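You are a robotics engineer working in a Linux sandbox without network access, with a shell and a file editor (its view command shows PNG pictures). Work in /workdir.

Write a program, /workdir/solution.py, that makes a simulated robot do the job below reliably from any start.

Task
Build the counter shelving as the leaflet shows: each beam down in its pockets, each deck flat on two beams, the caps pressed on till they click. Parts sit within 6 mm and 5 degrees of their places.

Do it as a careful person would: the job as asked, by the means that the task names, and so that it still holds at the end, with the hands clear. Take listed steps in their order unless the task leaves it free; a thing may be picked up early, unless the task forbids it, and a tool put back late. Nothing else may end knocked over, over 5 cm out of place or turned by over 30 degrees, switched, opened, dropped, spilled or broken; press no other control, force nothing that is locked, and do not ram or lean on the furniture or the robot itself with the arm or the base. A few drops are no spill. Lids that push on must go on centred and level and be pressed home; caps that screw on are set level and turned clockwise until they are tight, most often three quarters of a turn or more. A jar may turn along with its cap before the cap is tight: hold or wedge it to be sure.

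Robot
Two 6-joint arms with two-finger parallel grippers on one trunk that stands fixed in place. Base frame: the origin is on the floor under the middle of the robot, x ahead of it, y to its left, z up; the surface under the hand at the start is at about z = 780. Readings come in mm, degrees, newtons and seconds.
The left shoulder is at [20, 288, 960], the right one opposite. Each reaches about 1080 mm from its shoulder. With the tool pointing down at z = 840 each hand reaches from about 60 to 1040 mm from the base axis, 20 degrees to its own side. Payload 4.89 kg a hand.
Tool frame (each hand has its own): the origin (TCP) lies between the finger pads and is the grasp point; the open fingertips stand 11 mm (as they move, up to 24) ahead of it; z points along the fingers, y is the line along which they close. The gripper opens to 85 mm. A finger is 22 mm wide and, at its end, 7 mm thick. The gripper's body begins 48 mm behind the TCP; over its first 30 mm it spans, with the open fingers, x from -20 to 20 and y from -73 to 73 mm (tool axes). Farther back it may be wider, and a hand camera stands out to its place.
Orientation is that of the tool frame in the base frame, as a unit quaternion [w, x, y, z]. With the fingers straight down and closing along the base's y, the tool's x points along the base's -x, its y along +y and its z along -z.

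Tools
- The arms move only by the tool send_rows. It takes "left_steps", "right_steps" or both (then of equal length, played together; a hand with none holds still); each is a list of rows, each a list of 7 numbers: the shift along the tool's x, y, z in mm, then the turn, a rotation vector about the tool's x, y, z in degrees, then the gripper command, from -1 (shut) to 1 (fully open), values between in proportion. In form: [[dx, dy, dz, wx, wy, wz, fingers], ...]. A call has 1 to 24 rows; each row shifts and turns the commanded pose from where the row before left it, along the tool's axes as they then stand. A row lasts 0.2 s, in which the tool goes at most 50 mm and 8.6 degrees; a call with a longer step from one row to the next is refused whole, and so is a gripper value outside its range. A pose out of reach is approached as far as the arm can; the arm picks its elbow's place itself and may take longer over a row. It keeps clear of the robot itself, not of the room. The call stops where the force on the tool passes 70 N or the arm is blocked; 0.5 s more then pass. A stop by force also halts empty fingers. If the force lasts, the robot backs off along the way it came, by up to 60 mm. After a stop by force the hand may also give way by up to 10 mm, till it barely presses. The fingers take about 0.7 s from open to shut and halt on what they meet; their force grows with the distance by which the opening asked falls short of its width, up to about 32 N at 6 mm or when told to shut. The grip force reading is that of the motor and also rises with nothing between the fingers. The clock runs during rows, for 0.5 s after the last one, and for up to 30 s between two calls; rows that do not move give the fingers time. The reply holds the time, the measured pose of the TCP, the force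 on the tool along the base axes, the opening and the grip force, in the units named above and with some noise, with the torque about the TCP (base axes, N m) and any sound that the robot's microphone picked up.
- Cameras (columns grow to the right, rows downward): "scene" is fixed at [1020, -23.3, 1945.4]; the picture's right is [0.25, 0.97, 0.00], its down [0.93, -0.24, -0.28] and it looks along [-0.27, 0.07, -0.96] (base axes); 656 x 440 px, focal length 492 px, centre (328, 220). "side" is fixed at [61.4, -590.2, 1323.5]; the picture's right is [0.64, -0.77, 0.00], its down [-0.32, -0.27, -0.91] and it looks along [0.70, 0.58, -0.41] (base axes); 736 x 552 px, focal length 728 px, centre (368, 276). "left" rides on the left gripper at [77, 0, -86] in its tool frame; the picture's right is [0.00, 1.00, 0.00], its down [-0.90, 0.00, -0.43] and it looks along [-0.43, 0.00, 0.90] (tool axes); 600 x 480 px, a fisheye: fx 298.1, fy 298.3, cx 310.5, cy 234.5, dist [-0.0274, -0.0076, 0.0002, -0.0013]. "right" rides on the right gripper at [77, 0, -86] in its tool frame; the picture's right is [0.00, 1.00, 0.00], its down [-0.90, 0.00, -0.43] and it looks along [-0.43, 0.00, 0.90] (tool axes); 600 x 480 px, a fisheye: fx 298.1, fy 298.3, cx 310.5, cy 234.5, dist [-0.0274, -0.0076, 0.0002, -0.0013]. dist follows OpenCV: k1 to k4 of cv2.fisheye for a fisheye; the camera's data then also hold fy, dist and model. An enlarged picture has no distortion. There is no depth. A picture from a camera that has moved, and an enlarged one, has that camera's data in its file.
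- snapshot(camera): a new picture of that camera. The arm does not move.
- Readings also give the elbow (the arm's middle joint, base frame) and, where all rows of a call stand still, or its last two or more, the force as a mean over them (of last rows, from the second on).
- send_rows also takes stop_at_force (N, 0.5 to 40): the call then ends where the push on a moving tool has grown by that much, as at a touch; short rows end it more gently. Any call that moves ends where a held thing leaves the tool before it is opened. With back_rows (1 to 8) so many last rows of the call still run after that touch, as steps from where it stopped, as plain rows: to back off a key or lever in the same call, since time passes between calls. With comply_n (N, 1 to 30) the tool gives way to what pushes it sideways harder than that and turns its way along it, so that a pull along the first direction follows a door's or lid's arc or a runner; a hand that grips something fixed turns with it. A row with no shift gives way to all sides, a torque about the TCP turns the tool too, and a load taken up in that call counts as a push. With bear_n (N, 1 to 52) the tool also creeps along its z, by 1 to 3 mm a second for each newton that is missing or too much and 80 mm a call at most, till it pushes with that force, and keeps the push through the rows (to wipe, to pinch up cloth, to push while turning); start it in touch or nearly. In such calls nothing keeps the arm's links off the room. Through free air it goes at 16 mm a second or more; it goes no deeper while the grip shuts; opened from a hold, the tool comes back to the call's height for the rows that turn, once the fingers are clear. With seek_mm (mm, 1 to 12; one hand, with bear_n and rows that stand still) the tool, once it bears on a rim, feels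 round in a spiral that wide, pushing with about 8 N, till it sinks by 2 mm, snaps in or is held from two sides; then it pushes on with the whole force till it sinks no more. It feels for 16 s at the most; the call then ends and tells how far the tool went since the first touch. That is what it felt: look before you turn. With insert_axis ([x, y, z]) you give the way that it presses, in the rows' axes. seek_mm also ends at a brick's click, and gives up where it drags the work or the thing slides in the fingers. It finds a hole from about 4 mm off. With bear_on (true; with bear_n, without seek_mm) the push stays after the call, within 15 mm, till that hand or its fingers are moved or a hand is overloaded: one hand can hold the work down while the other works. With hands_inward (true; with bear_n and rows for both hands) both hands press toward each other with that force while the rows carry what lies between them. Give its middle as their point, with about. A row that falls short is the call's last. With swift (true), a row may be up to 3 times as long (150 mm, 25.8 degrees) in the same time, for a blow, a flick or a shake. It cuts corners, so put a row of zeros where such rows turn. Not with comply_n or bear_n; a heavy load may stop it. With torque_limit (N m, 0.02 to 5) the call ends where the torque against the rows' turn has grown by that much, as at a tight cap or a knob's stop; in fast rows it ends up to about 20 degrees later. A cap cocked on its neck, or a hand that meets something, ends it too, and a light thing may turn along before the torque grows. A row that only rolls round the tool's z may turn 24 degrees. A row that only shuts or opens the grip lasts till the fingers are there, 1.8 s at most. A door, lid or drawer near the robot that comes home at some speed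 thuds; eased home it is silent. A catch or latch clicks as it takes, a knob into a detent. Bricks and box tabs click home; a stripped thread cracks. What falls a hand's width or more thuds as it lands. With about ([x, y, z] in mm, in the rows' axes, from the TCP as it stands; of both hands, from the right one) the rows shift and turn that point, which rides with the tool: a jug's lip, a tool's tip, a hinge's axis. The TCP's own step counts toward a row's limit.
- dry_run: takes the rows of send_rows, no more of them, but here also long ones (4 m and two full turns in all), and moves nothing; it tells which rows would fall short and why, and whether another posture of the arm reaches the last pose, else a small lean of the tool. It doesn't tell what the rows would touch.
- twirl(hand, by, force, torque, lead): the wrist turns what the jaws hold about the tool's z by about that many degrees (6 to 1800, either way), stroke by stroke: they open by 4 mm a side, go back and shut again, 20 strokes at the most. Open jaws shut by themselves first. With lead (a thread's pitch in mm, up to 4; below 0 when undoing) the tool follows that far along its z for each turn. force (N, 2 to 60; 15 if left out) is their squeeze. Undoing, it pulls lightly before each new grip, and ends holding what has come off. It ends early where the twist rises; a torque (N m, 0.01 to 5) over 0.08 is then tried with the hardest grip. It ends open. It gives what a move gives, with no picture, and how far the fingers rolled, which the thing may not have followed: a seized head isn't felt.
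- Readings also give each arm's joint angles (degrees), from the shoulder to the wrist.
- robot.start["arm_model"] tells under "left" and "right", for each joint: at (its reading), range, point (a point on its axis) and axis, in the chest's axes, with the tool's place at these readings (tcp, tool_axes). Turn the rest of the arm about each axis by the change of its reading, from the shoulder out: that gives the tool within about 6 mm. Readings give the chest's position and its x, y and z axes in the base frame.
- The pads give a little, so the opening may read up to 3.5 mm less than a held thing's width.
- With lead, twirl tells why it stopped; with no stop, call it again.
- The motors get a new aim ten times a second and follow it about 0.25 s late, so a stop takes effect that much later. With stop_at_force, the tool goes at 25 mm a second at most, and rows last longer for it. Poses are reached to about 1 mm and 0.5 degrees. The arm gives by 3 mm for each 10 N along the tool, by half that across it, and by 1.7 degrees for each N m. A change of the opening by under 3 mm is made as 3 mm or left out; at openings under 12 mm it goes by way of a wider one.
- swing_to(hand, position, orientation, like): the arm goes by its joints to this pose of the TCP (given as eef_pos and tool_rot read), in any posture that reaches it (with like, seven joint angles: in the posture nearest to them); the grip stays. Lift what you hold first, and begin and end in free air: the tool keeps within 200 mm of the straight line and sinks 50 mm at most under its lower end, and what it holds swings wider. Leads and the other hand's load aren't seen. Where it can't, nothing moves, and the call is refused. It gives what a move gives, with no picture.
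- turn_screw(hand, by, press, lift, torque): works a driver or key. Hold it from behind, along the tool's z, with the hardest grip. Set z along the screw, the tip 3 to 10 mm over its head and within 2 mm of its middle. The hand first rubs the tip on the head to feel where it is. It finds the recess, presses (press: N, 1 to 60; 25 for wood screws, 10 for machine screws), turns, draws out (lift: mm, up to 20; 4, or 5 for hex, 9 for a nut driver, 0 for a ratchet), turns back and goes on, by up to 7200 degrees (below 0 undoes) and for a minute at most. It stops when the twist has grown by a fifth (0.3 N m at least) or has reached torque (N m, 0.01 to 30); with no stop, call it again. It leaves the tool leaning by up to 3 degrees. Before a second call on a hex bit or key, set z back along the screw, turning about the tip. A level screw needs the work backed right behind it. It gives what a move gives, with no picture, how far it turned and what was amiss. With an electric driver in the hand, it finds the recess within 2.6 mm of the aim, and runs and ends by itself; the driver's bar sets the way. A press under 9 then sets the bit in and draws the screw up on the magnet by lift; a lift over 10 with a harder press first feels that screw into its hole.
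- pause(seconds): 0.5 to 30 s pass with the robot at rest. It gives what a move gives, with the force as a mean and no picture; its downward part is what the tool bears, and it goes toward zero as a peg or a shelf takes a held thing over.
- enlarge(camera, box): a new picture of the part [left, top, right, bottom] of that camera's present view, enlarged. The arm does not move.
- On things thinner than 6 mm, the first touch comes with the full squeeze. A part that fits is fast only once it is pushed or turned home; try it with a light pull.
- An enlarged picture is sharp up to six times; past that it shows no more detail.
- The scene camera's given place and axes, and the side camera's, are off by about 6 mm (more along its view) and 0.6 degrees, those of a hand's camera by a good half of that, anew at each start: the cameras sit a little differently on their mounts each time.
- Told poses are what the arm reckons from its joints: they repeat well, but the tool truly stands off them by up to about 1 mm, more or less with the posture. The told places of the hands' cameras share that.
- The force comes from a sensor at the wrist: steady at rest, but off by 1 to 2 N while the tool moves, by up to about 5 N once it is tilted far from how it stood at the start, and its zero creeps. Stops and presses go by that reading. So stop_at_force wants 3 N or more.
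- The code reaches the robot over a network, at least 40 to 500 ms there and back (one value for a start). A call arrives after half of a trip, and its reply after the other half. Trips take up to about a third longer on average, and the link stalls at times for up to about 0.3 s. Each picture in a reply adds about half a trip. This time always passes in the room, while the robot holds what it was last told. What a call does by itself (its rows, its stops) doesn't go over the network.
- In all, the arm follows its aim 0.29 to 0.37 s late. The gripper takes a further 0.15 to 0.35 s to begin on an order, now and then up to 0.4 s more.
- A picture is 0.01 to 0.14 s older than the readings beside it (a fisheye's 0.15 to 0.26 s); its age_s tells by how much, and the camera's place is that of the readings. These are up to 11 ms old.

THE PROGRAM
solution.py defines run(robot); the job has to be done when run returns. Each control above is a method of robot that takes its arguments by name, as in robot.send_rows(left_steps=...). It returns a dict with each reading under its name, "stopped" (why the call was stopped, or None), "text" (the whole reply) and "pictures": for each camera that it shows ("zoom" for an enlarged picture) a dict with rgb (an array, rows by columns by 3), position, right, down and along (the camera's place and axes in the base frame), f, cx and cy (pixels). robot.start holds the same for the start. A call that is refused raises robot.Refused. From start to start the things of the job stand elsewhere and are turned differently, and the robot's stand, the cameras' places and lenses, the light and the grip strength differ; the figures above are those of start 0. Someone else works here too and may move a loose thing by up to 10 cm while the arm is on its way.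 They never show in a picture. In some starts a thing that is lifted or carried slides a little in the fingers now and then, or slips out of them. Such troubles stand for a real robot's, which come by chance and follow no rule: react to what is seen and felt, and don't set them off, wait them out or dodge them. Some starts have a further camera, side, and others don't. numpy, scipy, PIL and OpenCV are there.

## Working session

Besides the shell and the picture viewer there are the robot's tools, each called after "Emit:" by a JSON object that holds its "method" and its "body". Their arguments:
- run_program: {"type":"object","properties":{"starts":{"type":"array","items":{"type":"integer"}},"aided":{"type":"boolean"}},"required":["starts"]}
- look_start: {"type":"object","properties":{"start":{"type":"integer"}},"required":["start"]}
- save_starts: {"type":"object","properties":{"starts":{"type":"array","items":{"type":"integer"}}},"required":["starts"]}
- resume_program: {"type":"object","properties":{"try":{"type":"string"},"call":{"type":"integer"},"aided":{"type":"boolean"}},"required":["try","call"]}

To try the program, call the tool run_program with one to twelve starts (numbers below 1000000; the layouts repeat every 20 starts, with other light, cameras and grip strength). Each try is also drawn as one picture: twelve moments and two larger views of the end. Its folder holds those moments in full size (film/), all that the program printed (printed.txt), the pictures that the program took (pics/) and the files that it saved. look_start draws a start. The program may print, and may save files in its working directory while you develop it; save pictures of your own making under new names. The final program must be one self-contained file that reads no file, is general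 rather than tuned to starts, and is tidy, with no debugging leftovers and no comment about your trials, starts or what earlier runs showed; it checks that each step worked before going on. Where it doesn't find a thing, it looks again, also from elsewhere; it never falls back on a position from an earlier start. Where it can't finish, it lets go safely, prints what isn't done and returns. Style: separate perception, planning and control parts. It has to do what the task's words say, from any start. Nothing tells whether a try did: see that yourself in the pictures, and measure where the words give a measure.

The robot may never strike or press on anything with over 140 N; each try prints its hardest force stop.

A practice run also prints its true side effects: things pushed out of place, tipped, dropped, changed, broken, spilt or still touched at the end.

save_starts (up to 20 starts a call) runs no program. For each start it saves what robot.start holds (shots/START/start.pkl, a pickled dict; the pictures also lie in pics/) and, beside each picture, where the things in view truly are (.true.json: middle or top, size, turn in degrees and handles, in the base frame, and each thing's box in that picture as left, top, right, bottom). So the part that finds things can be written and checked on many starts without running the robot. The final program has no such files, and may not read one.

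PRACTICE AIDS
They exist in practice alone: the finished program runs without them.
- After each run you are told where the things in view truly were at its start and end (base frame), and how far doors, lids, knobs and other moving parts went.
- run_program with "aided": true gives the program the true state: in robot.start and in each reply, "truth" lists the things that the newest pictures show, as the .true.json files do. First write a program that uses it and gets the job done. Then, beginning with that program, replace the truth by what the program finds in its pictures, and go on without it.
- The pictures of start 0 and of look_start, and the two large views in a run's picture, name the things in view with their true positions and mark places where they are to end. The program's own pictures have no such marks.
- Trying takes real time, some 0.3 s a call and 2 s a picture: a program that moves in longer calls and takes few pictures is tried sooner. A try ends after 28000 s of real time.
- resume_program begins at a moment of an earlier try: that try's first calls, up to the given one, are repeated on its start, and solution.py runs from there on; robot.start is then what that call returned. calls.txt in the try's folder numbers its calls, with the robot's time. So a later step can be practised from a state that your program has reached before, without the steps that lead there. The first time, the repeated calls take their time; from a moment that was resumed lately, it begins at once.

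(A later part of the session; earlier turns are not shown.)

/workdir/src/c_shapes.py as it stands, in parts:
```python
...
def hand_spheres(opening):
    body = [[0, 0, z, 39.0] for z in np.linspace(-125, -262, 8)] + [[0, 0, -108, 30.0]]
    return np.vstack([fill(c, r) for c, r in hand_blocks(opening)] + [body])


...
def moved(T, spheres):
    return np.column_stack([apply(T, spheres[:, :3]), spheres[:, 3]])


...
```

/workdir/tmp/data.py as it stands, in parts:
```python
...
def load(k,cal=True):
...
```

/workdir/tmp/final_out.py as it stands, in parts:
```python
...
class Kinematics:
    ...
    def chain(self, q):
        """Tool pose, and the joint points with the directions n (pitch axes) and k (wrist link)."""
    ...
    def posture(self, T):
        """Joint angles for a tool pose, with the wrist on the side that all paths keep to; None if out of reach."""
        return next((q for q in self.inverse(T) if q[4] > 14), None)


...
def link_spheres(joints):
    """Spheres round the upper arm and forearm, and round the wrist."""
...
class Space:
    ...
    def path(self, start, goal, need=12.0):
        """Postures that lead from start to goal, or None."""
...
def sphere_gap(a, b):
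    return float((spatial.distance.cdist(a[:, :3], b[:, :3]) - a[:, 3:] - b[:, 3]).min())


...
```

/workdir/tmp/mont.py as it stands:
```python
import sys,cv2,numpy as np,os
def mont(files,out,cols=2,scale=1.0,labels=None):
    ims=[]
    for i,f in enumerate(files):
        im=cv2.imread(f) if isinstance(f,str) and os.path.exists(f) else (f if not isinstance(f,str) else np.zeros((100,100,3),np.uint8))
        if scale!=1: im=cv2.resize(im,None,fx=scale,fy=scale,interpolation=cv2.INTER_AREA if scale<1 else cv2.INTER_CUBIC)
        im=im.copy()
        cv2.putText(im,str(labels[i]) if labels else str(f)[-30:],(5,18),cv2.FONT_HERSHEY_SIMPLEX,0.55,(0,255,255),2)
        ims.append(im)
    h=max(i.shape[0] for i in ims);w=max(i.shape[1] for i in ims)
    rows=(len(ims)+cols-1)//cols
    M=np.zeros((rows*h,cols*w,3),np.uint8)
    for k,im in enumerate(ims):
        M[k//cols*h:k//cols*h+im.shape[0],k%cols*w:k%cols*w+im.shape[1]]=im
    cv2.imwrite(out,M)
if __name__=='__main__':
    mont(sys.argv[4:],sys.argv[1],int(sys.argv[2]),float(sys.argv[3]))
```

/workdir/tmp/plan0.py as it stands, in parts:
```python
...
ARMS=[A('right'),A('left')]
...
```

```bash
cd /workdir; echo 177; awk '{c=substr($1,2)+0} (c>=38 && c<=100)' runs/045_start177/log.txt | cut -c1-170 | grep -v "CHECKPOINT\|  post"; echo; awk '{c=substr($1,2)+0} (c>=755 && c<=960)' runs/045_start177/log.txt | cut -c1-150 | grep -v "CHECKPOINT\|  post\|shelving "
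```

```text
177
c42 p18 t108 inspect post [951.0 -176.6 793.2] [0.77 0.76 0.74] [[1.14 0.53] [1.22 1.13] [1.21 0.92]]
c42 p18 t108 MOVE Pick post [950.2 -176.7 794.1 67.5 -66.0 -70.3] right 46.1 [-0.00 16.6 -6.79 90.7 -90.7 52.4]
c45 p19 t117 glance 0.71 105.2 [0.53 0.44 0.15] 0.13
c47 p19 t122 approach None [-0.29 -0.80 -0.16 -0.30 0.05 -0.10] [-0.60 -0.20 -0.10]
c48 p19 t124 shut 20.0 20 [-0.80 0.30 0.10] 34.7
c49 p19 t127 lifted 20.0 [-0.30 -0.10 -2.70]
c50 p20 t127 load 1 False 0.69 65.9 [-0.32 2.13 -0.13 2.03 -0.04 0.03]
c50 p20 t127 INSERT rear left post 0.00
c51 p20 t134    reply [heard: thud] [heard]
c53 p20 t142 watched True [-0.14 254.0 135.5]
c55 p22 t142 shelving 0.32 16.5 [-0.28 0.54 -0.11 0.00 -0.00 -0.00]
c55 p22 t142 TROUBLE the shelving isn't where it was
c72 p30 t174 fixtures [0.09 0.07 0.31 -0.00 0.00 0.00] [0.04 0.66 1.36 -0.00 0.00 -0.05]
c72 p30 t174 found beam []
c72 p30 t174 found beam []
c72 p30 t174 INSERT rear right post 8.05
c75 p30 t189 watched True [-0.02 281.5 78.8]
c77 p32 t189 shelving 0.24 11.1 [-0.06 -0.08 -0.04 -0.00 -0.00 -0.00]
c77 p32 t189 TROUBLE the shelving isn't where it was
c94 p40 t221 fixtures [-0.04 0.13 0.34 0.00 0.00 -0.00] [-0.06 -0.41 -0.15 -0.00 0.00 0.08]
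c94 p40 t221 found beam []
c94 p40 t221 found beam []
c94 p40 t221 STAGE [740.0 -327.2 793.0 69.3 -69.3 -69.3]
c98 p41 t239 load 1 False 0.77 74.3 [0.41 -2.43 0.10 -2.32 -0.06 0.01]
c100 p41 t244 put down -3.48

c758 p268 t1716 SEATED deck of level 3 0.77 139.1 [0.84 -0.93 0.66 -0.07 -0.26 -0.11]
c764 p270 t1734 inspect cap [694.3 349.8 796.6] [0.76 0.75 0.73] [[1.75 4.70] [1.73 3.85] [1.75 4.79]]
c764 p270 t1734 MOVE Pick cap [695.8 348.8 796.9 2.54 -0.03 25.5] left 2.85 [6.32 0.00 21.4 -0.00 -165.0 -0.00]
c769 p271 t1745 approach None [-0.04 0.09 0.69 0.16 0.03 -0.38] [1.90 -0.90 0.70]
c770 p271 t1746 shut 20.0 20 [2.20 -0.90 0.80] 35.5
c771 p271 t1750 lifted 20.0 [2.10 -0.70 0.10]
c772 p272 t1750 load 1 False 0.74 25.7 [0.45 -0.20 -0.07 0.01 -0.00 0.01]
c772 p272 t1750 INSERT rear left cap 0.00
c774 p272 t1759 watched True [-273.4 -8.75 129.3]
c776 p274 t1759 load 2 False 0.66 33.1 [0.10 0.61 0.13 -0.00 -0.00 -0.03]
c776 p274 t1759 align [-0.94 1.12 0.24] 0.56 False
c781 p277 t1765 load 3 True 0.69 63.8 [0.48 -0.31 -1.19 0.10 2.47 -0.13]
c781 p277 t1765 align [0.17 -1.10 1.18] 2.68 True
c785 p280 t1768 load 3 True 0.70 64.7 [-0.33 -0.04 0.24 0.06 -0.46 -0.12]
c785 p280 t1768 align [-0.47 0.39 -0.08] 0.60 True
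c787 p280 t1774 descend 6 False [0.31 0.46 13.2] [0.30 -0.10 0.10] [0.00 0.03 -0.06]
c789 p282 t1774 load 2 True 0.72 43.1 [-0.20 0.16 0.05 0.04 -0.43 -0.07]
c789 p282 t1774   then 13.2
c794 p285 t1778 load 3 True 0.69 64.0 [-0.06 -0.43 -0.41 0.07 0.21 -0.11]
c794 p285 t1778 align [0.94 0.51 -0.35] 0.53 True
c796 p285 t1784 descend 6 False [0.11 -0.37 14.8] [-0.10 -0.50 0.50] [0.07 -0.03 -0.04]
c798 p287 t1784 load 2 True 0.71 42.5 [0.37 0.45 0.30 0.02 -0.34 -0.08]
c798 p287 t1784   then 15.1
c803 p290 t1787 load 3 True 0.74 69.2 [0.12 0.22 -0.06 0.02 0.24 -0.04]
c803 p290 t1787 align [0.11 0.39 8.08] 0.34 True
c807 p293 t1790 load 3 True 0.70 64.6 [-0.20 -0.26 -0.13 0.03 -0.09 -0.04]
c807 p293 t1790 align [-0.02 -0.37 0.33] 0.09 True
c809 p293 t1796 descend 6 False [-0.41 -0.48 13.5] [0.00 0.10 0.40] [-0.01 -0.04 -0.04]
c811 p295 t1796 load 2 True 0.71 42.8 [-0.26 -0.41 0.68 0.03 -0.38 -0.03]
c811 p295 t1796   then 14.1
c816 p295 t1805 TROUBLE the rear left cap doesn't go in
c816 p295 t1805 INSERT rear left cap 0.00
c820 p295 t1823 watched True [-278.3 -3.64 128.7]
c822 p297 t1823 load 2 False 0.60 29.8 [0.61 -0.48 0.26 0.03 -0.00 0.00]
c822 p297 t1823 align [-0.26 -1.53 -2.47] 0.54 False
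c825 p299 t1826 load 2 False 0.60 29.9 [0.11 -0.03 0.05 0.02 -0.00 -0.00]
c825 p299 t1826 align [-0.16 -1.41 -2.68] 0.58 False
c828 p301 t1828 load 2 False 0.60 30.0 [0.00 -0.01 0.01 0.02 -0.00 -0.00]
c828 p301 t1828 align [-0.14 -1.34 -2.70] 0.61 False
c833 p304 t1832 load 3 False 0.67 55.6 [-0.10 0.03 -0.06 0.04 -0.00 -0.02]
c833 p304 t1832 align [-0.43 -1.56 -29.8] 0.81 False
c837 p307 t1835 load 3 False 0.67 55.2 [0.00 0.11 -0.06 0.04 -0.00 -0.03]
c837 p307 t1835 align [-0.42 -1.54 -29.6] 0.82 False
c841 p310 t1837 load 3 False 0.67 55.2 [0.02 0.01 0.01 0.04 -0.00 -0.02]
c841 p310 t1837 align [-0.43 -1.53 -29.5] 0.87 False
c843 p310 t1845 descend 6 False [0.51 1.81 53.5] [2.10 -0.40 0.20] [0.02 0.31 0.02]
c845 p312 t1845 load 2 False 0.55 29.7 [-0.08 -0.03 0.02 0.02 -0.00 -0.01]
c845 p312 t1845   then 53.5
c849 p315 t1847 load 3 True 0.72 42.0 [-1.22 -0.23 2.46 0.25 -6.55 0.00]
c849 p315 t1847 align [-0.17 -2.81 -31.9] 6.42 True
c853 p318 t1850 load 3 True 0.73 41.1 [0.38 0.11 -1.11 0.09 1.60 -0.02]
c853 p318 t1850 align [-0.28 -2.26 -30.7] 4.86 True
c857 p321 t1853 load 3 True 0.70 58.3 [0.44 0.16 -1.14 0.10 2.89 -0.10]
c857 p321 t1853 align [-0.48 -1.67 -29.6] 2.22 True
c859 p321 t1860 descend 6 False [0.56 1.96 53.6] [2.10 -0.50 0.00] [0.04 0.31 0.02]
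c861 p323 t1860 load 2 True 0.61 30.9 [-0.02 0.00 -0.04 0.03 0.51 -0.02]
c861 p323 t1860   then 53.6
c865 p326 t1862 load 3 True 0.72 41.0 [-1.04 -0.20 2.34 0.27 -5.41 0.16]
c865 p326 t1862 align [-0.25 -2.81 -31.9] 6.89 True
c869 p329 t1865 load 3 True 0.72 41.9 [0.03 0.01 -0.12 0.11 0.39 0.04]
c869 p329 t1865 align [-0.27 -2.76 -31.7] 6.51 True
c873 p332 t1868 load 3 True 0.72 41.3 [0.42 0.09 -1.15 0.07 1.67 0.07]
c873 p332 t1868 align [-0.40 -2.18 -30.6] 4.91 True
c875 p332 t1875 descend 6 False [0.47 2.48 54.6] [2.00 -0.50 0.20] [0.03 0.30 0.02]
c877 p334 t1875 load 2 True 0.64 22.3 [-0.81 -0.15 1.93 0.12 -2.78 0.17]
c877 p334 t1875   then 56.4
c882 p334 t1881 TROUBLE the rear left cap doesn't go in
c882 p334 t1881 STAGE [650.0 392.8 801.0 -0.00 -90.0 -0.00]
c885 p335 t1894 load 1 False 0.62 14.2 [0.28 0.01 0.06 -0.01 -0.00 0.02]
c887 p335 t1900 put down 0.50
c894 p337 t1918 inspect cap [633.2 331.2 796.5] [0.83 0.82 0.80] [[0.76 5.44] [0.76 5.53] [0.76 5.54]]
c894 p337 t1918 MOVE Pick cap [633.7 331.8 796.5 -0.33 -1.19 90.3] left 2.85 [6.32 0.00 21.4 178.5 0.00 -23.5]
c898 p338 t1931 glance 0.85 37.4 [0.09 -1.33 0.74] 0.44
c900 p338 t1935 approach None [-0.27 -0.02 -0.19 -0.15 -0.03 0.11] [-0.50 -0.40 0.10]
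c901 p338 t1937 shut 19.7 20 [-0.10 -0.30 0.10] 36.0
c902 p338 t1940 lifted 19.7 [0.00 -0.60 -0.50]
c903 p339 t1940 load 1 False 0.81 32.2 [0.24 0.63 -0.22 -0.03 0.00 -0.02]
c903 p339 t1940 INSERT rear left cap 0.00
c905 p339 t1949 watched True [-270.8 -10.6 130.5]
c907 p341 t1949 load 2 False 0.70 33.0 [-0.10 0.01 -0.04 -0.02 -0.00 -0.02]
c907 p341 t1949 align [-2.27 -1.12 0.56] 0.28 False
c910 p343 t1951 load 2 False 0.73 34.1 [0.11 0.15 -0.13 -0.02 -0.00 -0.02]
c910 p343 t1951 align [0.55 0.46 -0.31] 0.26 False
c915 p346 t1957 load 3 True 0.78 71.9 [0.01 0.03 -0.19 -0.08 0.42 -0.18]
c915 p346 t1957 align [0.13 -0.15 0.46] 0.66 False
c917 p346 t1962 descend 6 False [-0.16 0.63 5.36] [0.00 -0.40 0.50] [0.05 -0.02 -0.07]
c919 p348 t1962 load 2 True 0.75 39.9 [-0.16 -0.08 -0.27 -0.03 1.53 -0.03]
c919 p348 t1962   then 4.97
c924 p351 t1966 load 3 True 0.82 73.5 [-0.17 0.18 0.03 0.01 -1.46 -0.04]
c924 p351 t1966 align [2.42 0.92 0.33] 0.26 False
c928 p354 t1969 load 3 True 0.80 72.1 [0.07 0.02 0.14 -0.06 0.06 -0.10]
c928 p354 t1969 align [-0.03 0.09 0.27] 0.56 False
c930 p354 t1975 descend 6 False [0.14 0.10 9.23] [0.00 -0.20 0.10] [0.02 -0.01 -0.04]
c932 p356 t1975 load 2 True 0.75 40.7 [0.08 -0.15 0.35 -0.02 1.22 -0.04]
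c932 p356 t1975   then 9.23
c937 p359 t1978 load 3 True 0.81 74.5 [0.03 -0.09 -0.32 0.04 -1.27 -0.02]
c937 p359 t1978 align [-0.23 0.18 0.37] 0.35 False
c939 p359 t1984 descend 6 False [0.58 -0.06 1.03] [0.00 -0.30 3.90] [0.04 -0.01 -0.04]
c941 p359 t1987   press 2.50 0.00 [-0.20 -0.30 3.80] []
c942 p359 t1988   press 5.00 0.00 [0.10 -0.30 3.90] []
c943 p359 t1990   press 7.50 0.00 [0.00 -0.40 3.80] []
c944 p359 t1992   press 10.0 0.00 [0.00 -0.50 4.00] []
c945 p359 t1994   press 12.5 -0.10 [-0.20 -0.10 4.10] []
c946 p359 t1996   press 15.0 -0.10 [0.00 -0.30 4.00] []
c947 p359 t1999   press 17.5 -0.10 [-0.30 -0.20 3.90] []
c948 p359 t2002   press 20.0 -0.10 [0.00 -0.40 4.10] []
c949 p359 t2005   press 22.5 -0.10 [-0.20 -0.30 4.00] []
c950 p359 t2008   press 25.0 -0.10 [-0.10 -0.20 4.00] []
c951 p359 t2012   press 27.5 -0.10 [-0.20 -0.20 4.10] []
c952 p359 t2016   press 30.0 -0.10 [-0.10 -0.40 4.10] []
c953 p359 t2019   press 32.5 -0.10 [-0.10 -0.50 3.70] []
c954 p359 t2023   press 35.0 -0.10 [-0.20 -0.50 3.90] []
c955 p359 t2028   press 37.5 -0.10 [-0.10 -0.20 4.00] []
c960 p361 t2033 SEATED rear left cap 0.77 57.7 [0.03 -0.34 0.89 0.03 -0.03 0.06]
```

```bash
cd /workdir; echo 178; awk '{c=substr($1,2)+0} (c>=580 && c<=717)' runs/045_start178/log.txt | cut -c1-150 | grep -v "CHECKPOINT\|  post\|shelving "
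```

```text
178
c580 p227 t1351 watched True [-273.6 -9.97 129.2]
c582 p229 t1351 load 2 False 0.54 27.4 [-0.30 0.28 -0.18 -0.00 0.00 -0.02]
c582 p229 t1351 align [0.37 -1.10 1.26] 0.67 False
c587 p232 t1357 load 3 True 0.71 66.3 [-0.85 -0.19 0.16 -0.02 1.46 0.08]
c587 p232 t1357 align [0.52 0.68 -16.6] 1.52 False
c591 p235 t1360 load 3 True 0.67 66.0 [0.01 0.06 0.14 -0.08 0.38 0.10]
c591 p235 t1360 align [0.54 0.70 -16.8] 1.90 True
c595 p238 t1363 load 3 True 0.70 65.4 [0.22 -0.00 -0.24 -0.05 -0.39 0.01]
c595 p238 t1363 align [0.52 0.47 -16.5] 1.51 False
c597 p238 t1368 descend 6 False [-0.71 -0.41 40.5] [-0.30 -0.10 0.50] [0.02 -0.06 0.03]
c599 p240 t1368 load 2 True 0.58 33.2 [-0.73 0.06 0.60 -0.05 -1.63 0.02]
c599 p240 t1368   then 41.0
c603 p243 t1371 load 3 True 0.70 66.0 [0.58 -0.06 -0.47 -0.07 1.64 0.03]
c603 p243 t1371 align [0.56 0.55 -16.6] 1.56 False
c607 p246 t1374 load 3 True 0.67 66.2 [-0.12 0.02 0.15 -0.02 0.43 0.07]
c607 p246 t1374 align [0.56 0.74 -16.8] 1.96 True
c611 p249 t1378 load 3 True 0.69 65.5 [0.15 0.00 -0.17 -0.04 -0.38 -0.03]
c611 p249 t1378 align [0.54 0.62 -16.6] 1.62 True
c613 p249 t1382 descend 6 False [-0.71 -0.53 40.6] [-0.20 -0.20 0.60] [0.03 -0.04 0.03]
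c615 p251 t1382 load 2 True 0.58 33.1 [-0.64 0.05 0.48 -0.05 -1.78 0.01]
c615 p251 t1382   then 41.1
c619 p254 t1385 load 3 True 0.67 66.1 [0.50 -0.07 -0.38 0.01 2.06 0.06]
c619 p254 t1385 align [0.55 0.64 -16.7] 1.89 True
c623 p257 t1389 load 3 True 0.69 65.1 [0.21 0.08 -0.19 -0.02 -0.41 -0.09]
c623 p257 t1389 align [0.49 0.49 -16.6] 1.50 False
c627 p260 t1392 load 3 True 0.70 65.5 [-0.13 -0.02 0.17 0.03 0.11 -0.08]
c627 p260 t1392 align [0.45 0.56 -16.7] 1.55 True
c629 p260 t1397 descend 6 False [-0.72 -0.45 40.7] [-0.30 -0.50 0.50] [0.07 -0.04 0.03]
c631 p262 t1397 load 2 True 0.58 33.0 [-0.58 -0.03 0.34 -0.05 -2.00 0.03]
c631 p262 t1397   then 41.0
c634 p262 t1402 TROUBLE the rear left cap doesn't go in
c634 p262 t1402 INSERT rear left cap 0.00
c638 p262 t1421 watched True [-273.6 -11.3 128.6]
c640 p264 t1421 load 2 False 0.50 23.9 [1.09 0.10 0.76 0.01 -0.00 -0.01]
c640 p264 t1421 align [-0.76 1.82 -0.21] 0.55 False
c645 p267 t1427 load 3 True 0.70 57.1 [0.97 -0.13 -0.14 0.29 2.87 0.01]
c645 p267 t1427 align [0.02 0.94 0.65] 2.82 True
c649 p270 t1431 load 3 True 0.67 59.9 [0.30 0.07 -0.11 0.25 -0.32 -0.11]
c649 p270 t1431 align [0.09 0.62 -0.15] 0.43 True
c651 p270 t1438 descend 6 False [-0.66 0.05 20.8] [0.00 -0.60 0.00] [0.08 -0.02 0.02]
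c653 p272 t1438 load 2 True 0.55 32.3 [-1.21 -0.07 0.14 0.08 -11.7 -0.00]
c653 p272 t1438   then 21.4
c658 p275 t1443 load 3 True 0.73 60.4 [0.69 0.24 -0.62 0.08 12.3 -0.16]
c658 p275 t1443 align [0.35 -1.14 0.11] 0.79 True
c660 p275 t1450 descend 6 False [-0.75 0.11 14.6] [-0.20 -0.60 -0.20] [0.10 -0.04 0.03]
c662 p277 t1450 load 2 True 0.55 31.1 [-0.50 -0.19 0.14 0.02 -3.95 -0.00]
c662 p277 t1450   then 14.7
c667 p280 t1454 load 3 True 0.69 61.8 [0.59 0.06 -0.26 0.06 3.68 -0.12]
c667 p280 t1454 align [0.39 -0.09 0.76] 0.40 True
c669 p280 t1462 descend 6 False [-0.78 0.14 24.1] [0.30 -0.50 -0.20] [0.08 0.04 -0.01]
c671 p282 t1462 load 2 True 0.51 30.1 [-1.35 0.07 0.60 0.06 -14.0 0.14]
c671 p282 t1462   then 24.8
c673 p282 t1467 TROUBLE the rear left cap doesn't go in
c673 p282 t1467 STAGE [650.0 392.3 801.0 -23.5 -87.8 -23.5]
c677 p283 t1483 load 1 False 0.68 21.8 [0.20 -0.57 -0.24 0.01 -0.00 0.02]
c679 p283 t1489 put down 2.18
c687 p285 t1513 inspect cap [635.0 -33.3 795.8] [0.82 0.81 0.79] [[0.53 3.52] [0.58 3.58] [0.57 3.60]]
c687 p285 t1513 MOVE Pick cap [634.7 -33.0 795.6 2.58 -1.70 90.2] right 3.30 [-12.2 0.00 21.6 0.00 150.0 0.00]
c691 p286 t1524 glance 0.85 36.6 [-0.33 0.95 0.79] 1.15
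c693 p286 t1529 approach None [-0.18 -0.42 -0.22 0.17 0.20 -0.20] [1.70 1.90 0.40]
c694 p286 t1531 shut 19.5 20 [1.60 2.10 0.20] 36.1
c695 p286 t1534 lifted 19.5 [2.70 1.40 0.20]
c696 p287 t1534 load 1 False 0.71 30.6 [0.23 0.17 -0.14 -0.04 0.00 0.01]
c696 p287 t1534 INSERT rear left cap 0.00
c698 p287 t1544 watched True [-282.4 -2.33 127.4]
c700 p289 t1544 load 2 False 0.59 29.7 [0.06 -0.28 -0.04 -0.02 0.00 0.02]
c700 p289 t1544 align [-1.62 0.48 -0.46] 0.37 False
c705 p292 t1550 load 3 True 0.69 63.0 [0.33 -0.22 -0.10 -0.13 0.92 0.10]
c705 p292 t1550 align [0.45 -0.26 0.47] 1.18 False
c707 p292 t1557 descend 6 True [-0.40 0.81 0.85] [1.90 1.20 1.60] [-0.14 0.22 0.17]
c708 p292 t1558   press 2.50 -0.20 [2.00 1.10 5.90] []
c709 p292 t1560   press 5.00 -0.20 [2.10 1.40 8.90] []
c710 p292 t1562   press 7.50 -0.30 [2.30 1.20 12.1] []
c711 p292 t1563   press 10.0 -0.60 [2.30 1.10 17.0] []
c712 p292 t1565    reply [heard: snap] [heard]
c712 p292 t1565   press 12.5 -1.30 [2.10 1.70 19.4] [snap]
c717 p294 t1571 SEATED rear left cap 0.77 51.4 [0.11 0.24 -0.46 0.02 0.03 -0.08]
```

```bash
cd /workdir; ls runs/045_start178 | grep -v "^v\|^state"; sed -n 585,598p runs/045_start178/calls.txt | cut -c1-260; ls runs/045_start178/film | head -20; cat tmp/pp.py
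```

```text
calls.txt
film
film.png
log.txt
pics
printed.txt
solution.py
585 1356.9 s enlarge
586 1357.5 s enlarge
587 1358.0 s enlarge
588 1360.0 s send_rows
589 1360.3 s enlarge
590 1360.8 s enlarge
591 1361.3 s enlarge
592 1363.4 s send_rows
593 1363.7 s enlarge
594 1364.2 s enlarge
595 1364.7 s enlarge
596 1366.8 s send_rows
597 1368.0 s send_rows
598 1368.3 s enlarge
00_0s.png
01_43s.png
02_117s.png
03_187s.png
04_280s.png
05_419s.png
06_610s.png
07_836s.png
08_1147s.png
09_1346s.png
10_1581s.png
11_1818s.png
# usage: pp.py RUN out cols scale n1 n2 ...   (montage of the program's n-th pictures; a-b ranges)
import sys,glob,os
sys.path.insert(0,'/workdir/tmp')
from mont import mont
run,out,cols,scale=sys.argv[1:5]
fs=sorted(glob.glob(f'/workdir/runs/{run}/pics/*_zoom.png'),key=lambda f:int(os.path.basename(f).split('_')[0]))
ns=[]
for a in sys.argv[5:]:
    ns+=list(range(int(a.split('-')[0]),int(a.split('-')[-1])+1))
mont([fs[n-1] for n in ns],out,int(cols),float(scale),[f'p{n}' for n in ns])
```

```bash
cd /workdir/tmp; export OMP_NUM_THREADS=1; cat > s1.py <<'EOF'
from replay import *
def parts(arm,T):
    q=arm.kinematics.posture(T)
    if q is None: return None
    T,j=arm.kinematics.chain(q); limbs,wrist=link_spheres(j)
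    return q,{'upper':limbs[:8],'elbow':limbs[8:11],'fore':limbs[11:],'wrist':wrist,'hand':moved(T,hand_spheres(85))}
def gaps(run,n):
    name,op,Ts,ws,*_=pickle.load(open(f'/workdir/runs/{run}/v{n:03d}.pkl','rb'))
    R,L=parts(ARMS[0],Ts[0]),parts(ARMS[1],Ts[1])
    if not R or not L: return None
    g=sorted((round(sphere_gap(a,b)),'R'+ka,'L'+kb) for ka,a in R[1].items() for kb,b in L[1].items())
    return g[:3],R[0].round(),L[0].round(),Ts[0][:3,3].round(),Ts[1][:3,3].round()
if __name__=='__main__':
    for run,ns in (('045_start177',(274,280,282,287,295,297,304,312,346,348,356,359,361)),('045_start178',(229,232,240,270,272,277,282,292,294))):
        for n in ns: print(run[-3:],n,*gaps(run,n))
    allg=[]
    for run in sorted(glob.glob('/workdir/runs/04[45]_*')):
        run=os.path.basename(run); N=len(glob.glob(f'/workdir/runs/{run}/v*.pkl'))
        g=sorted((x[0][0],n) for n in range(1,N+1) for x in [gaps(run,n)] if x)
        seen=[];out=[]
        for x,n in g:
            if all(abs(n-m)>10 for m in seen): seen.append(n); out.append((n,*x))
        print(run,out[:4])
EOF
python3 s1.py
```

```text
177 274 [(49, 'Rhand', 'Lelbow'), (51, 'Rhand', 'Lupper'), (58, 'Rwrist', 'Lelbow')] [ 55.  30.  74. 151. 130.  62.] [-4. 19. 70. 88. 75. 85.] [ 538.  221. 1182.] [ 700.  265. 1128.]
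177 280 [(49, 'Rhand', 'Lelbow'), (51, 'Rhand', 'Lupper'), (58, 'Rwrist', 'Lelbow')] [ 55.  30.  74. 151. 130.  62.] [-3. 20. 76. 95. 77. 87.] [ 538.  221. 1182.] [ 699.  264. 1088.]
177 282 [(47, 'Rhand', 'Lelbow'), (49, 'Rhand', 'Lupper'), (57, 'Rwrist', 'Lelbow')] [ 55.  30.  74. 151. 130.  62.] [-3. 20. 77. 96. 77. 87.] [ 538.  221. 1182.] [ 699.  265. 1077.]
177 287 [(48, 'Rhand', 'Lelbow'), (50, 'Rhand', 'Lupper'), (58, 'Rwrist', 'Lelbow')] [ 55.  30.  74. 151. 130.  62.] [-3. 20. 77. 96. 77. 87.] [ 538.  221. 1182.] [ 699.  264. 1079.]
177 295 [(49, 'Rhand', 'Lelbow'), (51, 'Rhand', 'Lupper'), (58, 'Rhand', 'Lwrist')] [ 55.  30.  74. 151. 130.  62.] [-3. 20. 77. 96. 76. 87.] [ 538.  221. 1182.] [ 699.  264. 1078.]
177 297 [(49, 'Rhand', 'Lelbow'), (51, 'Rhand', 'Lupper'), (54, 'Rwrist', 'Lelbow')] [ 54.  28.  84. 169. 128.  86.] [  8.  24.  63.  85. 103. -82.] [ 525.  207. 1164.] [ 700.  255. 1131.]
177 304 [(50, 'Rhand', 'Lelbow'), (52, 'Rhand', 'Lupper'), (55, 'Rwrist', 'Lelbow')] [ 54.  28.  84. 169. 128.  86.] [  8.  24.  65.  87. 103. -82.] [ 525.  206. 1164.] [ 700.  255. 1117.]
177 312 [(49, 'Rhand', 'Lelbow'), (51, 'Rhand', 'Lupper'), (55, 'Rwrist', 'Lelbow')] [ 54.  28.  84. 169. 128.  86.] [  8.  24.  65.  87. 103. -82.] [ 525.  206. 1164.] [ 700.  255. 1117.]
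177 346 [(52, 'Rhand', 'Lelbow'), (54, 'Rhand', 'Lupper'), (61, 'Rwrist', 'Lelbow')] [ 55.  30.  74. 151. 130.  62.] [ -4.  19.  76.  94.  74. -94.] [ 539.  218. 1184.] [ 699.  264. 1088.]
177 348 [(48, 'Rhand', 'Lelbow'), (50, 'Rhand', 'Lupper'), (57, 'Rhand', 'Lwrist')] [ 55.  30.  74. 151. 130.  62.] [ -4.  20.  78.  96.  75. -94.] [ 539.  218. 1184.] [ 699.  264. 1070.]
177 356 [(49, 'Rhand', 'Lelbow'), (51, 'Rhand', 'Lupper'), (58, 'Rwrist', 'Lelbow')] [ 55.  30.  74. 151. 130.  62.] [ -4.  20.  77.  96.  75. -94.] [ 539.  218. 1184.] [ 700.  264. 1074.]
177 359 [(50, 'Rhand', 'Lelbow'), (52, 'Rhand', 'Lupper'), (59, 'Rwrist', 'Lelbow')] [ 55.  30.  74. 151. 130.  62.] [ -4.  20.  75.  94.  75. -94.] [ 539.  218. 1184.] [ 700.  264. 1089.]
177 361 [(52, 'Rhand', 'Lelbow'), (54, 'Rhand', 'Lupper'), (61, 'Rwrist', 'Lelbow')] [ 55.  30.  74. 151. 130.  62.] [ -4.  19.  75.  93.  75. -95.] [ 539.  218. 1184.] [ 699.  272. 1093.]
178 229 [(42, 'Rhand', 'Lelbow'), (44, 'Rhand', 'Lupper'), (53, 'Rwrist', 'Lelbow')] [ 55.  30.  73. 151. 130.  62.] [ 2. 21. 68. 89. 90. 92.] [ 537.  221. 1184.] [ 698.  260. 1127.]
178 232 [(43, 'Rhand', 'Lelbow'), (45, 'Rhand', 'Lupper'), (54, 'Rwrist', 'Lelbow')] [ 55.  30.  74. 151. 130.  62.] [ 2. 21. 71. 93. 90. 93.] [ 537.  220. 1184.] [ 698.  260. 1103.]
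178 240 [(43, 'Rhand', 'Lelbow'), (45, 'Rhand', 'Lupper'), (54, 'Rwrist', 'Lelbow')] [ 55.  30.  74. 151. 130.  62.] [ 2. 21. 71. 93. 90. 93.] [ 537.  220. 1184.] [ 698.  260. 1103.]
178 270 [(45, 'Rhand', 'Lelbow'), (47, 'Rhand', 'Lupper'), (55, 'Rhand', 'Lwrist')] [ 55.  30.  74. 151. 130.  62.] [  1.  20.  74.  96.  88. -88.] [ 537.  220. 1184.] [ 698.  260. 1087.]
178 272 [(43, 'Rhand', 'Lelbow'), (45, 'Rhand', 'Lupper'), (54, 'Rhand', 'Lwrist')] [ 55.  30.  74. 151. 130.  62.] [  1.  21.  74.  95.  88. -88.] [ 537.  220. 1184.] [ 698.  261. 1083.]
178 277 [(44, 'Rhand', 'Lelbow'), (46, 'Rhand', 'Lupper'), (48, 'Rhand', 'Lwrist')] [ 55.  30.  74. 151. 130.  62.] [  1.  20.  76.  97.  87. -88.] [ 537.  220. 1184.] [ 698.  261. 1077.]
178 282 [(42, 'Rhand', 'Lelbow'), (44, 'Rhand', 'Lupper'), (53, 'Rwrist', 'Lelbow')] [ 55.  30.  74. 151. 130.  62.] [  1.  21.  74.  95.  88. -88.] [ 537.  220. 1184.] [ 698.  261. 1087.]
178 292 [(104, 'Rhand', 'Lhand'), (176, 'Rwrist', 'Lhand'), (299, 'Rfore', 'Lhand')] [ 32.  54.  27.  99.  65. -55.] [-16. -26. 140. 175.  65.  52.] [ 698.  247. 1088.] [ 521.  307. 1164.]
178 294 [(116, 'Rhand', 'Lhand'), (194, 'Rwrist', 'Lhand'), (318, 'Rfore', 'Lhand')] [ 30.  50.  36. 104.  63. -56.] [-16. -26. 140. 175.  65.  52.] [ 698.  230. 1090.] [ 521.  307. 1164.]
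044_start162 [(318, 33, 'Rhand', 'Lwrist'), (286, 45, 'Rwrist', 'Lelbow'), (267, 48, 'Rhand', 'Lhand'), (192, 55, 'Rhand', 'Lhand')]
044_start164 [(195, 29, 'Rhand', 'Lhand'), (105, 34, 'Rwrist', 'Lhand'), (220, 45, 'Rwrist', 'Lelbow'), (49, 50, 'Rhand', 'Lhand')]
044_start166 [(115, 36, 'Rhand', 'Lhand'), (50, 49, 'Rhand', 'Lhand'), (259, 49, 'Rwrist', 'Lhand'), (218, 51, 'Rhand', 'Lhand')]
044_start168 [(257, 19, 'Rhand', 'Lhand'), (143, 30, 'Rhand', 'Lhand'), (81, 40, 'Rhand', 'Lhand'), (21, 51, 'Rhand', 'Lhand')]
044_start169 [(78, 37, 'Rhand', 'Lhand'), (126, 61, 'Rhand', 'Lhand'), (216, 65, 'Rhand', 'Lhand'), (106, 65, 'Rwrist', 'Lhand')]
044_start170 [(257, 35, 'Rwrist', 'Lhand'), (82, 47, 'Rwrist', 'Lhand'), (69, 51, 'Rhand', 'Lhand'), (129, 56, 'Rwrist', 'Lhand')]
045_start171 [(259, 33, 'Rhand', 'Lwrist'), (122, 34, 'Rhand', 'Lhand'), (21, 50, 'Rhand', 'Lhand'), (73, 54, 'Rhand', 'Lhand')]
045_start173 [(146, 34, 'Rhand', 'Lhand'), (77, 37, 'Rhand', 'Lhand'), (127, 63, 'Rhand', 'Lhand'), (231, 64, 'Rhand', 'Lwrist')]
045_start174 [(205, 29, 'Rhand', 'Lhand'), (278, 44, 'Rwrist', 'Lhand'), (143, 56, 'Rhand', 'Lhand'), (90, 61, 'Rwrist', 'Lhand')]
045_start177 [(201, 29, 'Rhand', 'Lhand'), (182, 34, 'Rhand', 'Lhand'), (154, 36, 'Rhand', 'Lhand'), (135, 38, 'Rhand', 'Lhand')]
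045_start178 [(84, 26, 'Rhand', 'Lwrist'), (99, 27, 'Rhand', 'Lhand'), (151, 28, 'Rhand', 'Lhand'), (263, 41, 'Rhand', 'Lelbow')]
045_start179 [(231, 55, 'Rhand', 'Lhand'), (48, 57, 'Rhand', 'Lhand'), (281, 63, 'Rhand', 'Lhand'), (179, 63, 'Rwrist', 'Lhand')]
```

```bash
cd /workdir; python3 tmp/pp.py 045_start177 tmp/o1.png 3 0.7 19 20 21 22 31 32; echo 179; awk '{c=substr($1,2)+0} (c>=360 && c<=490)' runs/045_start179/log.txt | cut -c1-150 | grep -v "CHECKPOINT\|  post"
```

```text
179
c361 p120 t948 inspect post [785.3 -559.8 785.0] [0.58 0.56 0.55] [[1.61 0.62] [1.87 0.97] [1.88 0.97]]
c361 p120 t948 MOVE Pick post [784.7 -559.1 786.3 0.12 -127.2 127.2] right 7.80 [-0.00 -21.6 2.21 -90.7 90.7 52.4]
c365 p121 t958 glance 0.47 71.8 [0.09 -0.35 -0.03] 0.10
c367 p121 t962 approach None [0.25 -0.64 -0.66 -0.20 -0.14 -0.19] [-0.30 -2.40 0.60]
c368 p121 t964 shut 20.0 20 [-0.90 -2.70 0.60] 36.6
c369 p121 t967 lifted 20.0 [-0.30 -2.60 -1.50]
c370 p122 t967 load 1 False 0.31 26.0 [0.61 3.80 1.09 2.23 -0.12 0.03]
c370 p122 t967 INSERT front right post 0.00
c374 p122 t982 watched True [-49.7 278.8 79.9]
c376 p124 t982 shelving 0.68 314.6 [1.06 0.80 0.92 0.04 0.04 0.05]
c376 p124 t982 shelving 0.69 312.1 [-1.43 -0.96 -0.34 -0.06 0.08 -0.11]
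c376 p124 t982 load 2 True 0.42 83.4 [-1.07 -1.70 -0.23 -2.42 -0.36 0.11]
c376 p124 t982 align [3.57 0.90 -1.57] 2.61 True
c379 p126 t985 shelving 0.69 326.6 [-0.43 -0.26 0.02 -0.04 0.01 -0.10]
c379 p126 t985 shelving 0.72 321.4 [-0.83 -0.89 -0.36 -0.04 0.05 -0.03]
c379 p126 t985 load 2 True 0.43 83.1 [-0.36 -2.48 -0.77 -0.55 0.35 0.09]
c379 p126 t985 align [1.29 -0.52 0.95] 0.66 True
c384 p129 t990 shelving 0.69 325.0 [0.12 -0.55 0.48 -0.04 -0.02 -0.08]
c384 p129 t990 shelving 0.72 321.5 [-1.10 -0.41 -0.87 0.00 0.09 0.04]
c384 p129 t990 load 3 True 0.48 94.7 [0.53 0.13 0.63 0.51 -0.37 0.08]
c384 p129 t990 align [-0.73 0.15 -0.04] 0.93 True
c386 p129 t998 descend 6 False [0.08 -0.11 -6.37] [2.90 1.10 -2.00] [-0.10 0.19 -0.10]
c388 p131 t998 shelving 0.75 302.0 [-0.28 -0.02 -0.19 -0.00 0.00 -0.06]
c388 p131 t998 shelving 0.73 322.6 [-0.69 -0.45 -0.68 -0.00 0.07 0.10]
c388 p131 t998 load 2 True 0.55 90.3 [-0.40 -0.64 -0.73 -0.44 0.54 0.09]
c388 p131 t998   then -6.93
c393 p134 t1003 shelving 0.71 378.5 [-0.04 -0.05 0.18 -0.04 -0.01 0.09]
c393 p134 t1003 shelving 0.73 323.8 [-0.60 -0.47 -0.87 0.02 0.07 0.01]
c393 p134 t1003 load 3 True 0.46 92.4 [0.30 0.38 0.48 0.40 -0.30 0.02]
c393 p134 t1003 align [0.57 -1.26 0.23] 0.47 True
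c395 p134 t1011 descend 6 False [0.18 -0.21 -7.35] [3.00 1.00 -1.90] [-0.08 0.22 -0.11]
c397 p136 t1011 shelving 0.76 304.2 [-0.23 -0.09 -0.18 0.02 0.01 -0.16]
c397 p136 t1011 shelving 0.72 321.3 [-0.37 -0.36 -0.71 0.01 0.06 0.16]
c397 p136 t1011 load 2 True 0.54 87.3 [0.15 -0.85 -0.54 -0.27 -0.05 0.09]
c397 p136 t1011   then -7.67
c402 p139 t1016 shelving 0.70 324.7 [0.24 0.09 0.28 -0.05 -0.01 0.10]
c402 p139 t1016 shelving 0.72 322.1 [-0.50 -0.51 -0.99 0.05 0.06 0.06]
c402 p139 t1016 load 3 True 0.47 93.3 [0.05 0.88 0.77 0.37 -0.38 -0.02]
c402 p139 t1016 align [-0.06 0.76 0.28] 0.46 True
c404 p139 t1024 descend 6 False [0.62 -0.90 -6.73] [4.00 1.40 -1.80] [-0.09 0.32 -0.13]
c406 p141 t1024 shelving 0.76 275.3 [-0.17 -0.00 -0.13 0.04 0.03 -0.15]
c406 p141 t1024 shelving 0.72 319.5 [-0.47 -0.45 -0.86 0.02 0.04 0.21]
c406 p141 t1024 load 2 True 0.54 87.9 [-0.05 -0.65 0.09 -0.29 -0.15 0.07]
c406 p141 t1024   then -6.44
c410 p141 t1032 TROUBLE the front right post doesn't go in
c410 p141 t1032 INSERT front right post 25.0
c415 p141 t1048 watched True [-49.1 279.2 80.0]
c417 p143 t1048 shelving 0.71 335.0 [0.09 0.23 0.03 -0.05 0.00 0.09]
c417 p143 t1048 shelving 0.72 326.7 [-0.32 -0.89 -0.55 0.05 0.02 0.12]
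c417 p143 t1048 load 2 True 0.40 77.9 [-0.02 0.55 -0.58 -0.09 0.43 0.05]
c417 p143 t1048 align [-0.60 -0.82 0.46] 0.33 False
c422 p146 t1053 shelving 0.70 326.5 [0.20 -0.29 0.20 0.01 -0.05 0.01]
c422 p146 t1053 shelving 0.73 324.4 [-0.62 -0.62 -0.73 0.04 0.08 0.09]
c422 p146 t1053 load 3 True 0.45 90.0 [0.14 0.09 0.63 0.33 -0.41 -0.00]
c422 p146 t1053 align [-0.26 -0.20 -0.53] 0.64 False
c424 p146 t1061 descend 6 False [-0.69 -0.33 -7.57] [3.40 1.40 -2.10] [-0.10 0.22 -0.14]
c426 p148 t1061 shelving 0.76 305.1 [-0.12 0.09 -0.43 0.02 0.02 -0.04]
c426 p148 t1061 shelving 0.72 323.6 [-0.40 -0.70 -0.30 0.03 0.05 0.14]
c426 p148 t1061 load 2 True 0.53 86.4 [-0.21 -0.30 -0.61 -0.20 0.22 0.04]
c426 p148 t1061   then -7.73
c431 p151 t1066 shelving 0.70 326.6 [0.30 -0.16 0.38 -0.03 -0.04 0.07]
c431 p151 t1066 shelving 0.72 324.6 [-0.78 -0.55 -0.69 0.05 0.07 0.08]
c431 p151 t1066 load 3 True 0.46 90.8 [0.29 0.63 0.28 0.24 -0.32 0.04]
c431 p151 t1066 align [0.78 0.99 0.25] 0.28 False
c433 p151 t1074 descend 6 False [0.45 -0.16 -6.99] [2.80 1.60 -1.70] [-0.11 0.22 -0.17]
c435 p153 t1074 shelving 0.76 271.4 [-0.63 0.24 -0.34 0.04 0.04 -0.17]
c435 p153 t1074 shelving 0.73 323.8 [-0.07 -0.77 -0.36 0.01 0.04 0.25]
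c435 p153 t1074 load 2 True 0.53 87.1 [-0.14 -1.30 -0.12 -0.23 -0.00 0.02]
c435 p153 t1074   then -6.71
c440 p156 t1079 shelving 0.70 328.2 [0.20 -0.10 0.37 -0.00 -0.05 0.14]
c440 p156 t1079 shelving 0.73 326.3 [-0.37 -0.66 -0.73 0.01 0.09 0.09]
c440 p156 t1079 load 3 True 0.45 89.3 [0.27 0.63 0.16 0.27 -0.38 -0.01]
c440 p156 t1079 align [-0.17 0.18 0.49] 0.34 False
c442 p156 t1087 descend 6 False [0.10 -0.07 -6.96] [3.60 1.10 -1.50] [-0.07 0.30 -0.11]
c444 p158 t1087 shelving 0.76 308.6 [0.05 -0.20 -0.31 0.01 0.02 -0.04]
c444 p158 t1087 shelving 0.73 324.4 [-0.31 -0.49 -0.40 0.00 0.06 0.14]
c444 p158 t1087 load 2 True 0.54 90.4 [-0.33 -0.11 -0.49 -0.34 0.59 0.07]
c444 p158 t1087   then -7.13
c447 p158 t1094 TROUBLE the front right post doesn't go in
c447 p158 t1094 STAGE [830.0 -19.5 787.0 -0.00 -127.3 127.3]
c452 p159 t1110 load 1 False 0.32 26.7 [0.58 4.87 1.19 3.08 0.44 0.02]
c454 p159 t1115 put down 2.06
c460 p161 t1126 inspect post [830.2 -19.1 789.1] [0.20 0.23 0.49] [[1.33 1.72] [4.03 5.04] [40.0 179.5]]
c460 p161 t1126   wider 0.70 [829.3 -93.4 806.6]
c460 p161 t1126 MOVE Pick post [829.3 -93.4 806.6 80.8 0.01 -0.92] right 6.51 [-0.00 15.5 -2.66 98.9 -98.9 44.0]
c464 p162 t1136 glance 0.71 107.3 [0.13 0.92 0.07] 0.24
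c466 p162 t1141 approach None [-0.05 0.08 -0.23 0.03 0.21 -0.04] [-0.40 -3.20 0.50]
c467 p162 t1142 shut 20.0 20 [-0.40 -3.00 0.70] 36.6
c468 p162 t1146 lifted 20.0 [-0.10 -2.80 -1.70]
c469 p163 t1146 load 1 False 0.66 60.7 [0.12 -0.74 0.60 0.28 0.14 0.01]
c469 p163 t1146 INSERT front right post 0.00
c472 p163 t1159 watched True [-50.0 279.0 79.4]
c474 p165 t1159 shelving 0.61 198.1 [-1.27 -0.53 -0.83 -0.02 -0.00 -0.13]
c474 p165 t1159 shelving 0.72 322.1 [0.87 0.12 0.36 0.00 0.06 0.29]
c474 p165 t1159 load 2 True 0.68 111.3 [0.05 1.13 -0.54 0.70 0.09 0.09]
c474 p165 t1159 align [-1.65 0.23 -1.69] 1.17 False
c479 p168 t1164 shelving 0.62 186.2 [1.26 0.99 -0.54 -0.02 0.01 0.33]
c479 p168 t1164 shelving 0.72 323.1 [-0.48 -0.90 0.89 0.03 0.06 -0.06]
c479 p168 t1164 load 3 True 0.62 108.6 [0.46 0.16 -0.03 0.28 -0.04 -0.11]
c479 p168 t1164 align [1.96 0.28 -0.59] 0.62 False
c481 p168 t1171 descend 6 True [-0.97 -0.41 -0.21] [3.10 0.70 -0.10] [-0.09 0.19 -0.05]
c485 p170 t1175 shelving 0.64 190.1 [-0.12 0.25 -0.07 0.02 -0.03 -0.24]
c485 p170 t1175 shelving 0.72 324.5 [-0.48 -1.04 0.92 0.02 0.09 0.16]
c485 p170 t1175 SEATED front right post 0.74 156.0 [-0.52 -0.83 0.11 -0.01 0.03 0.10]
```

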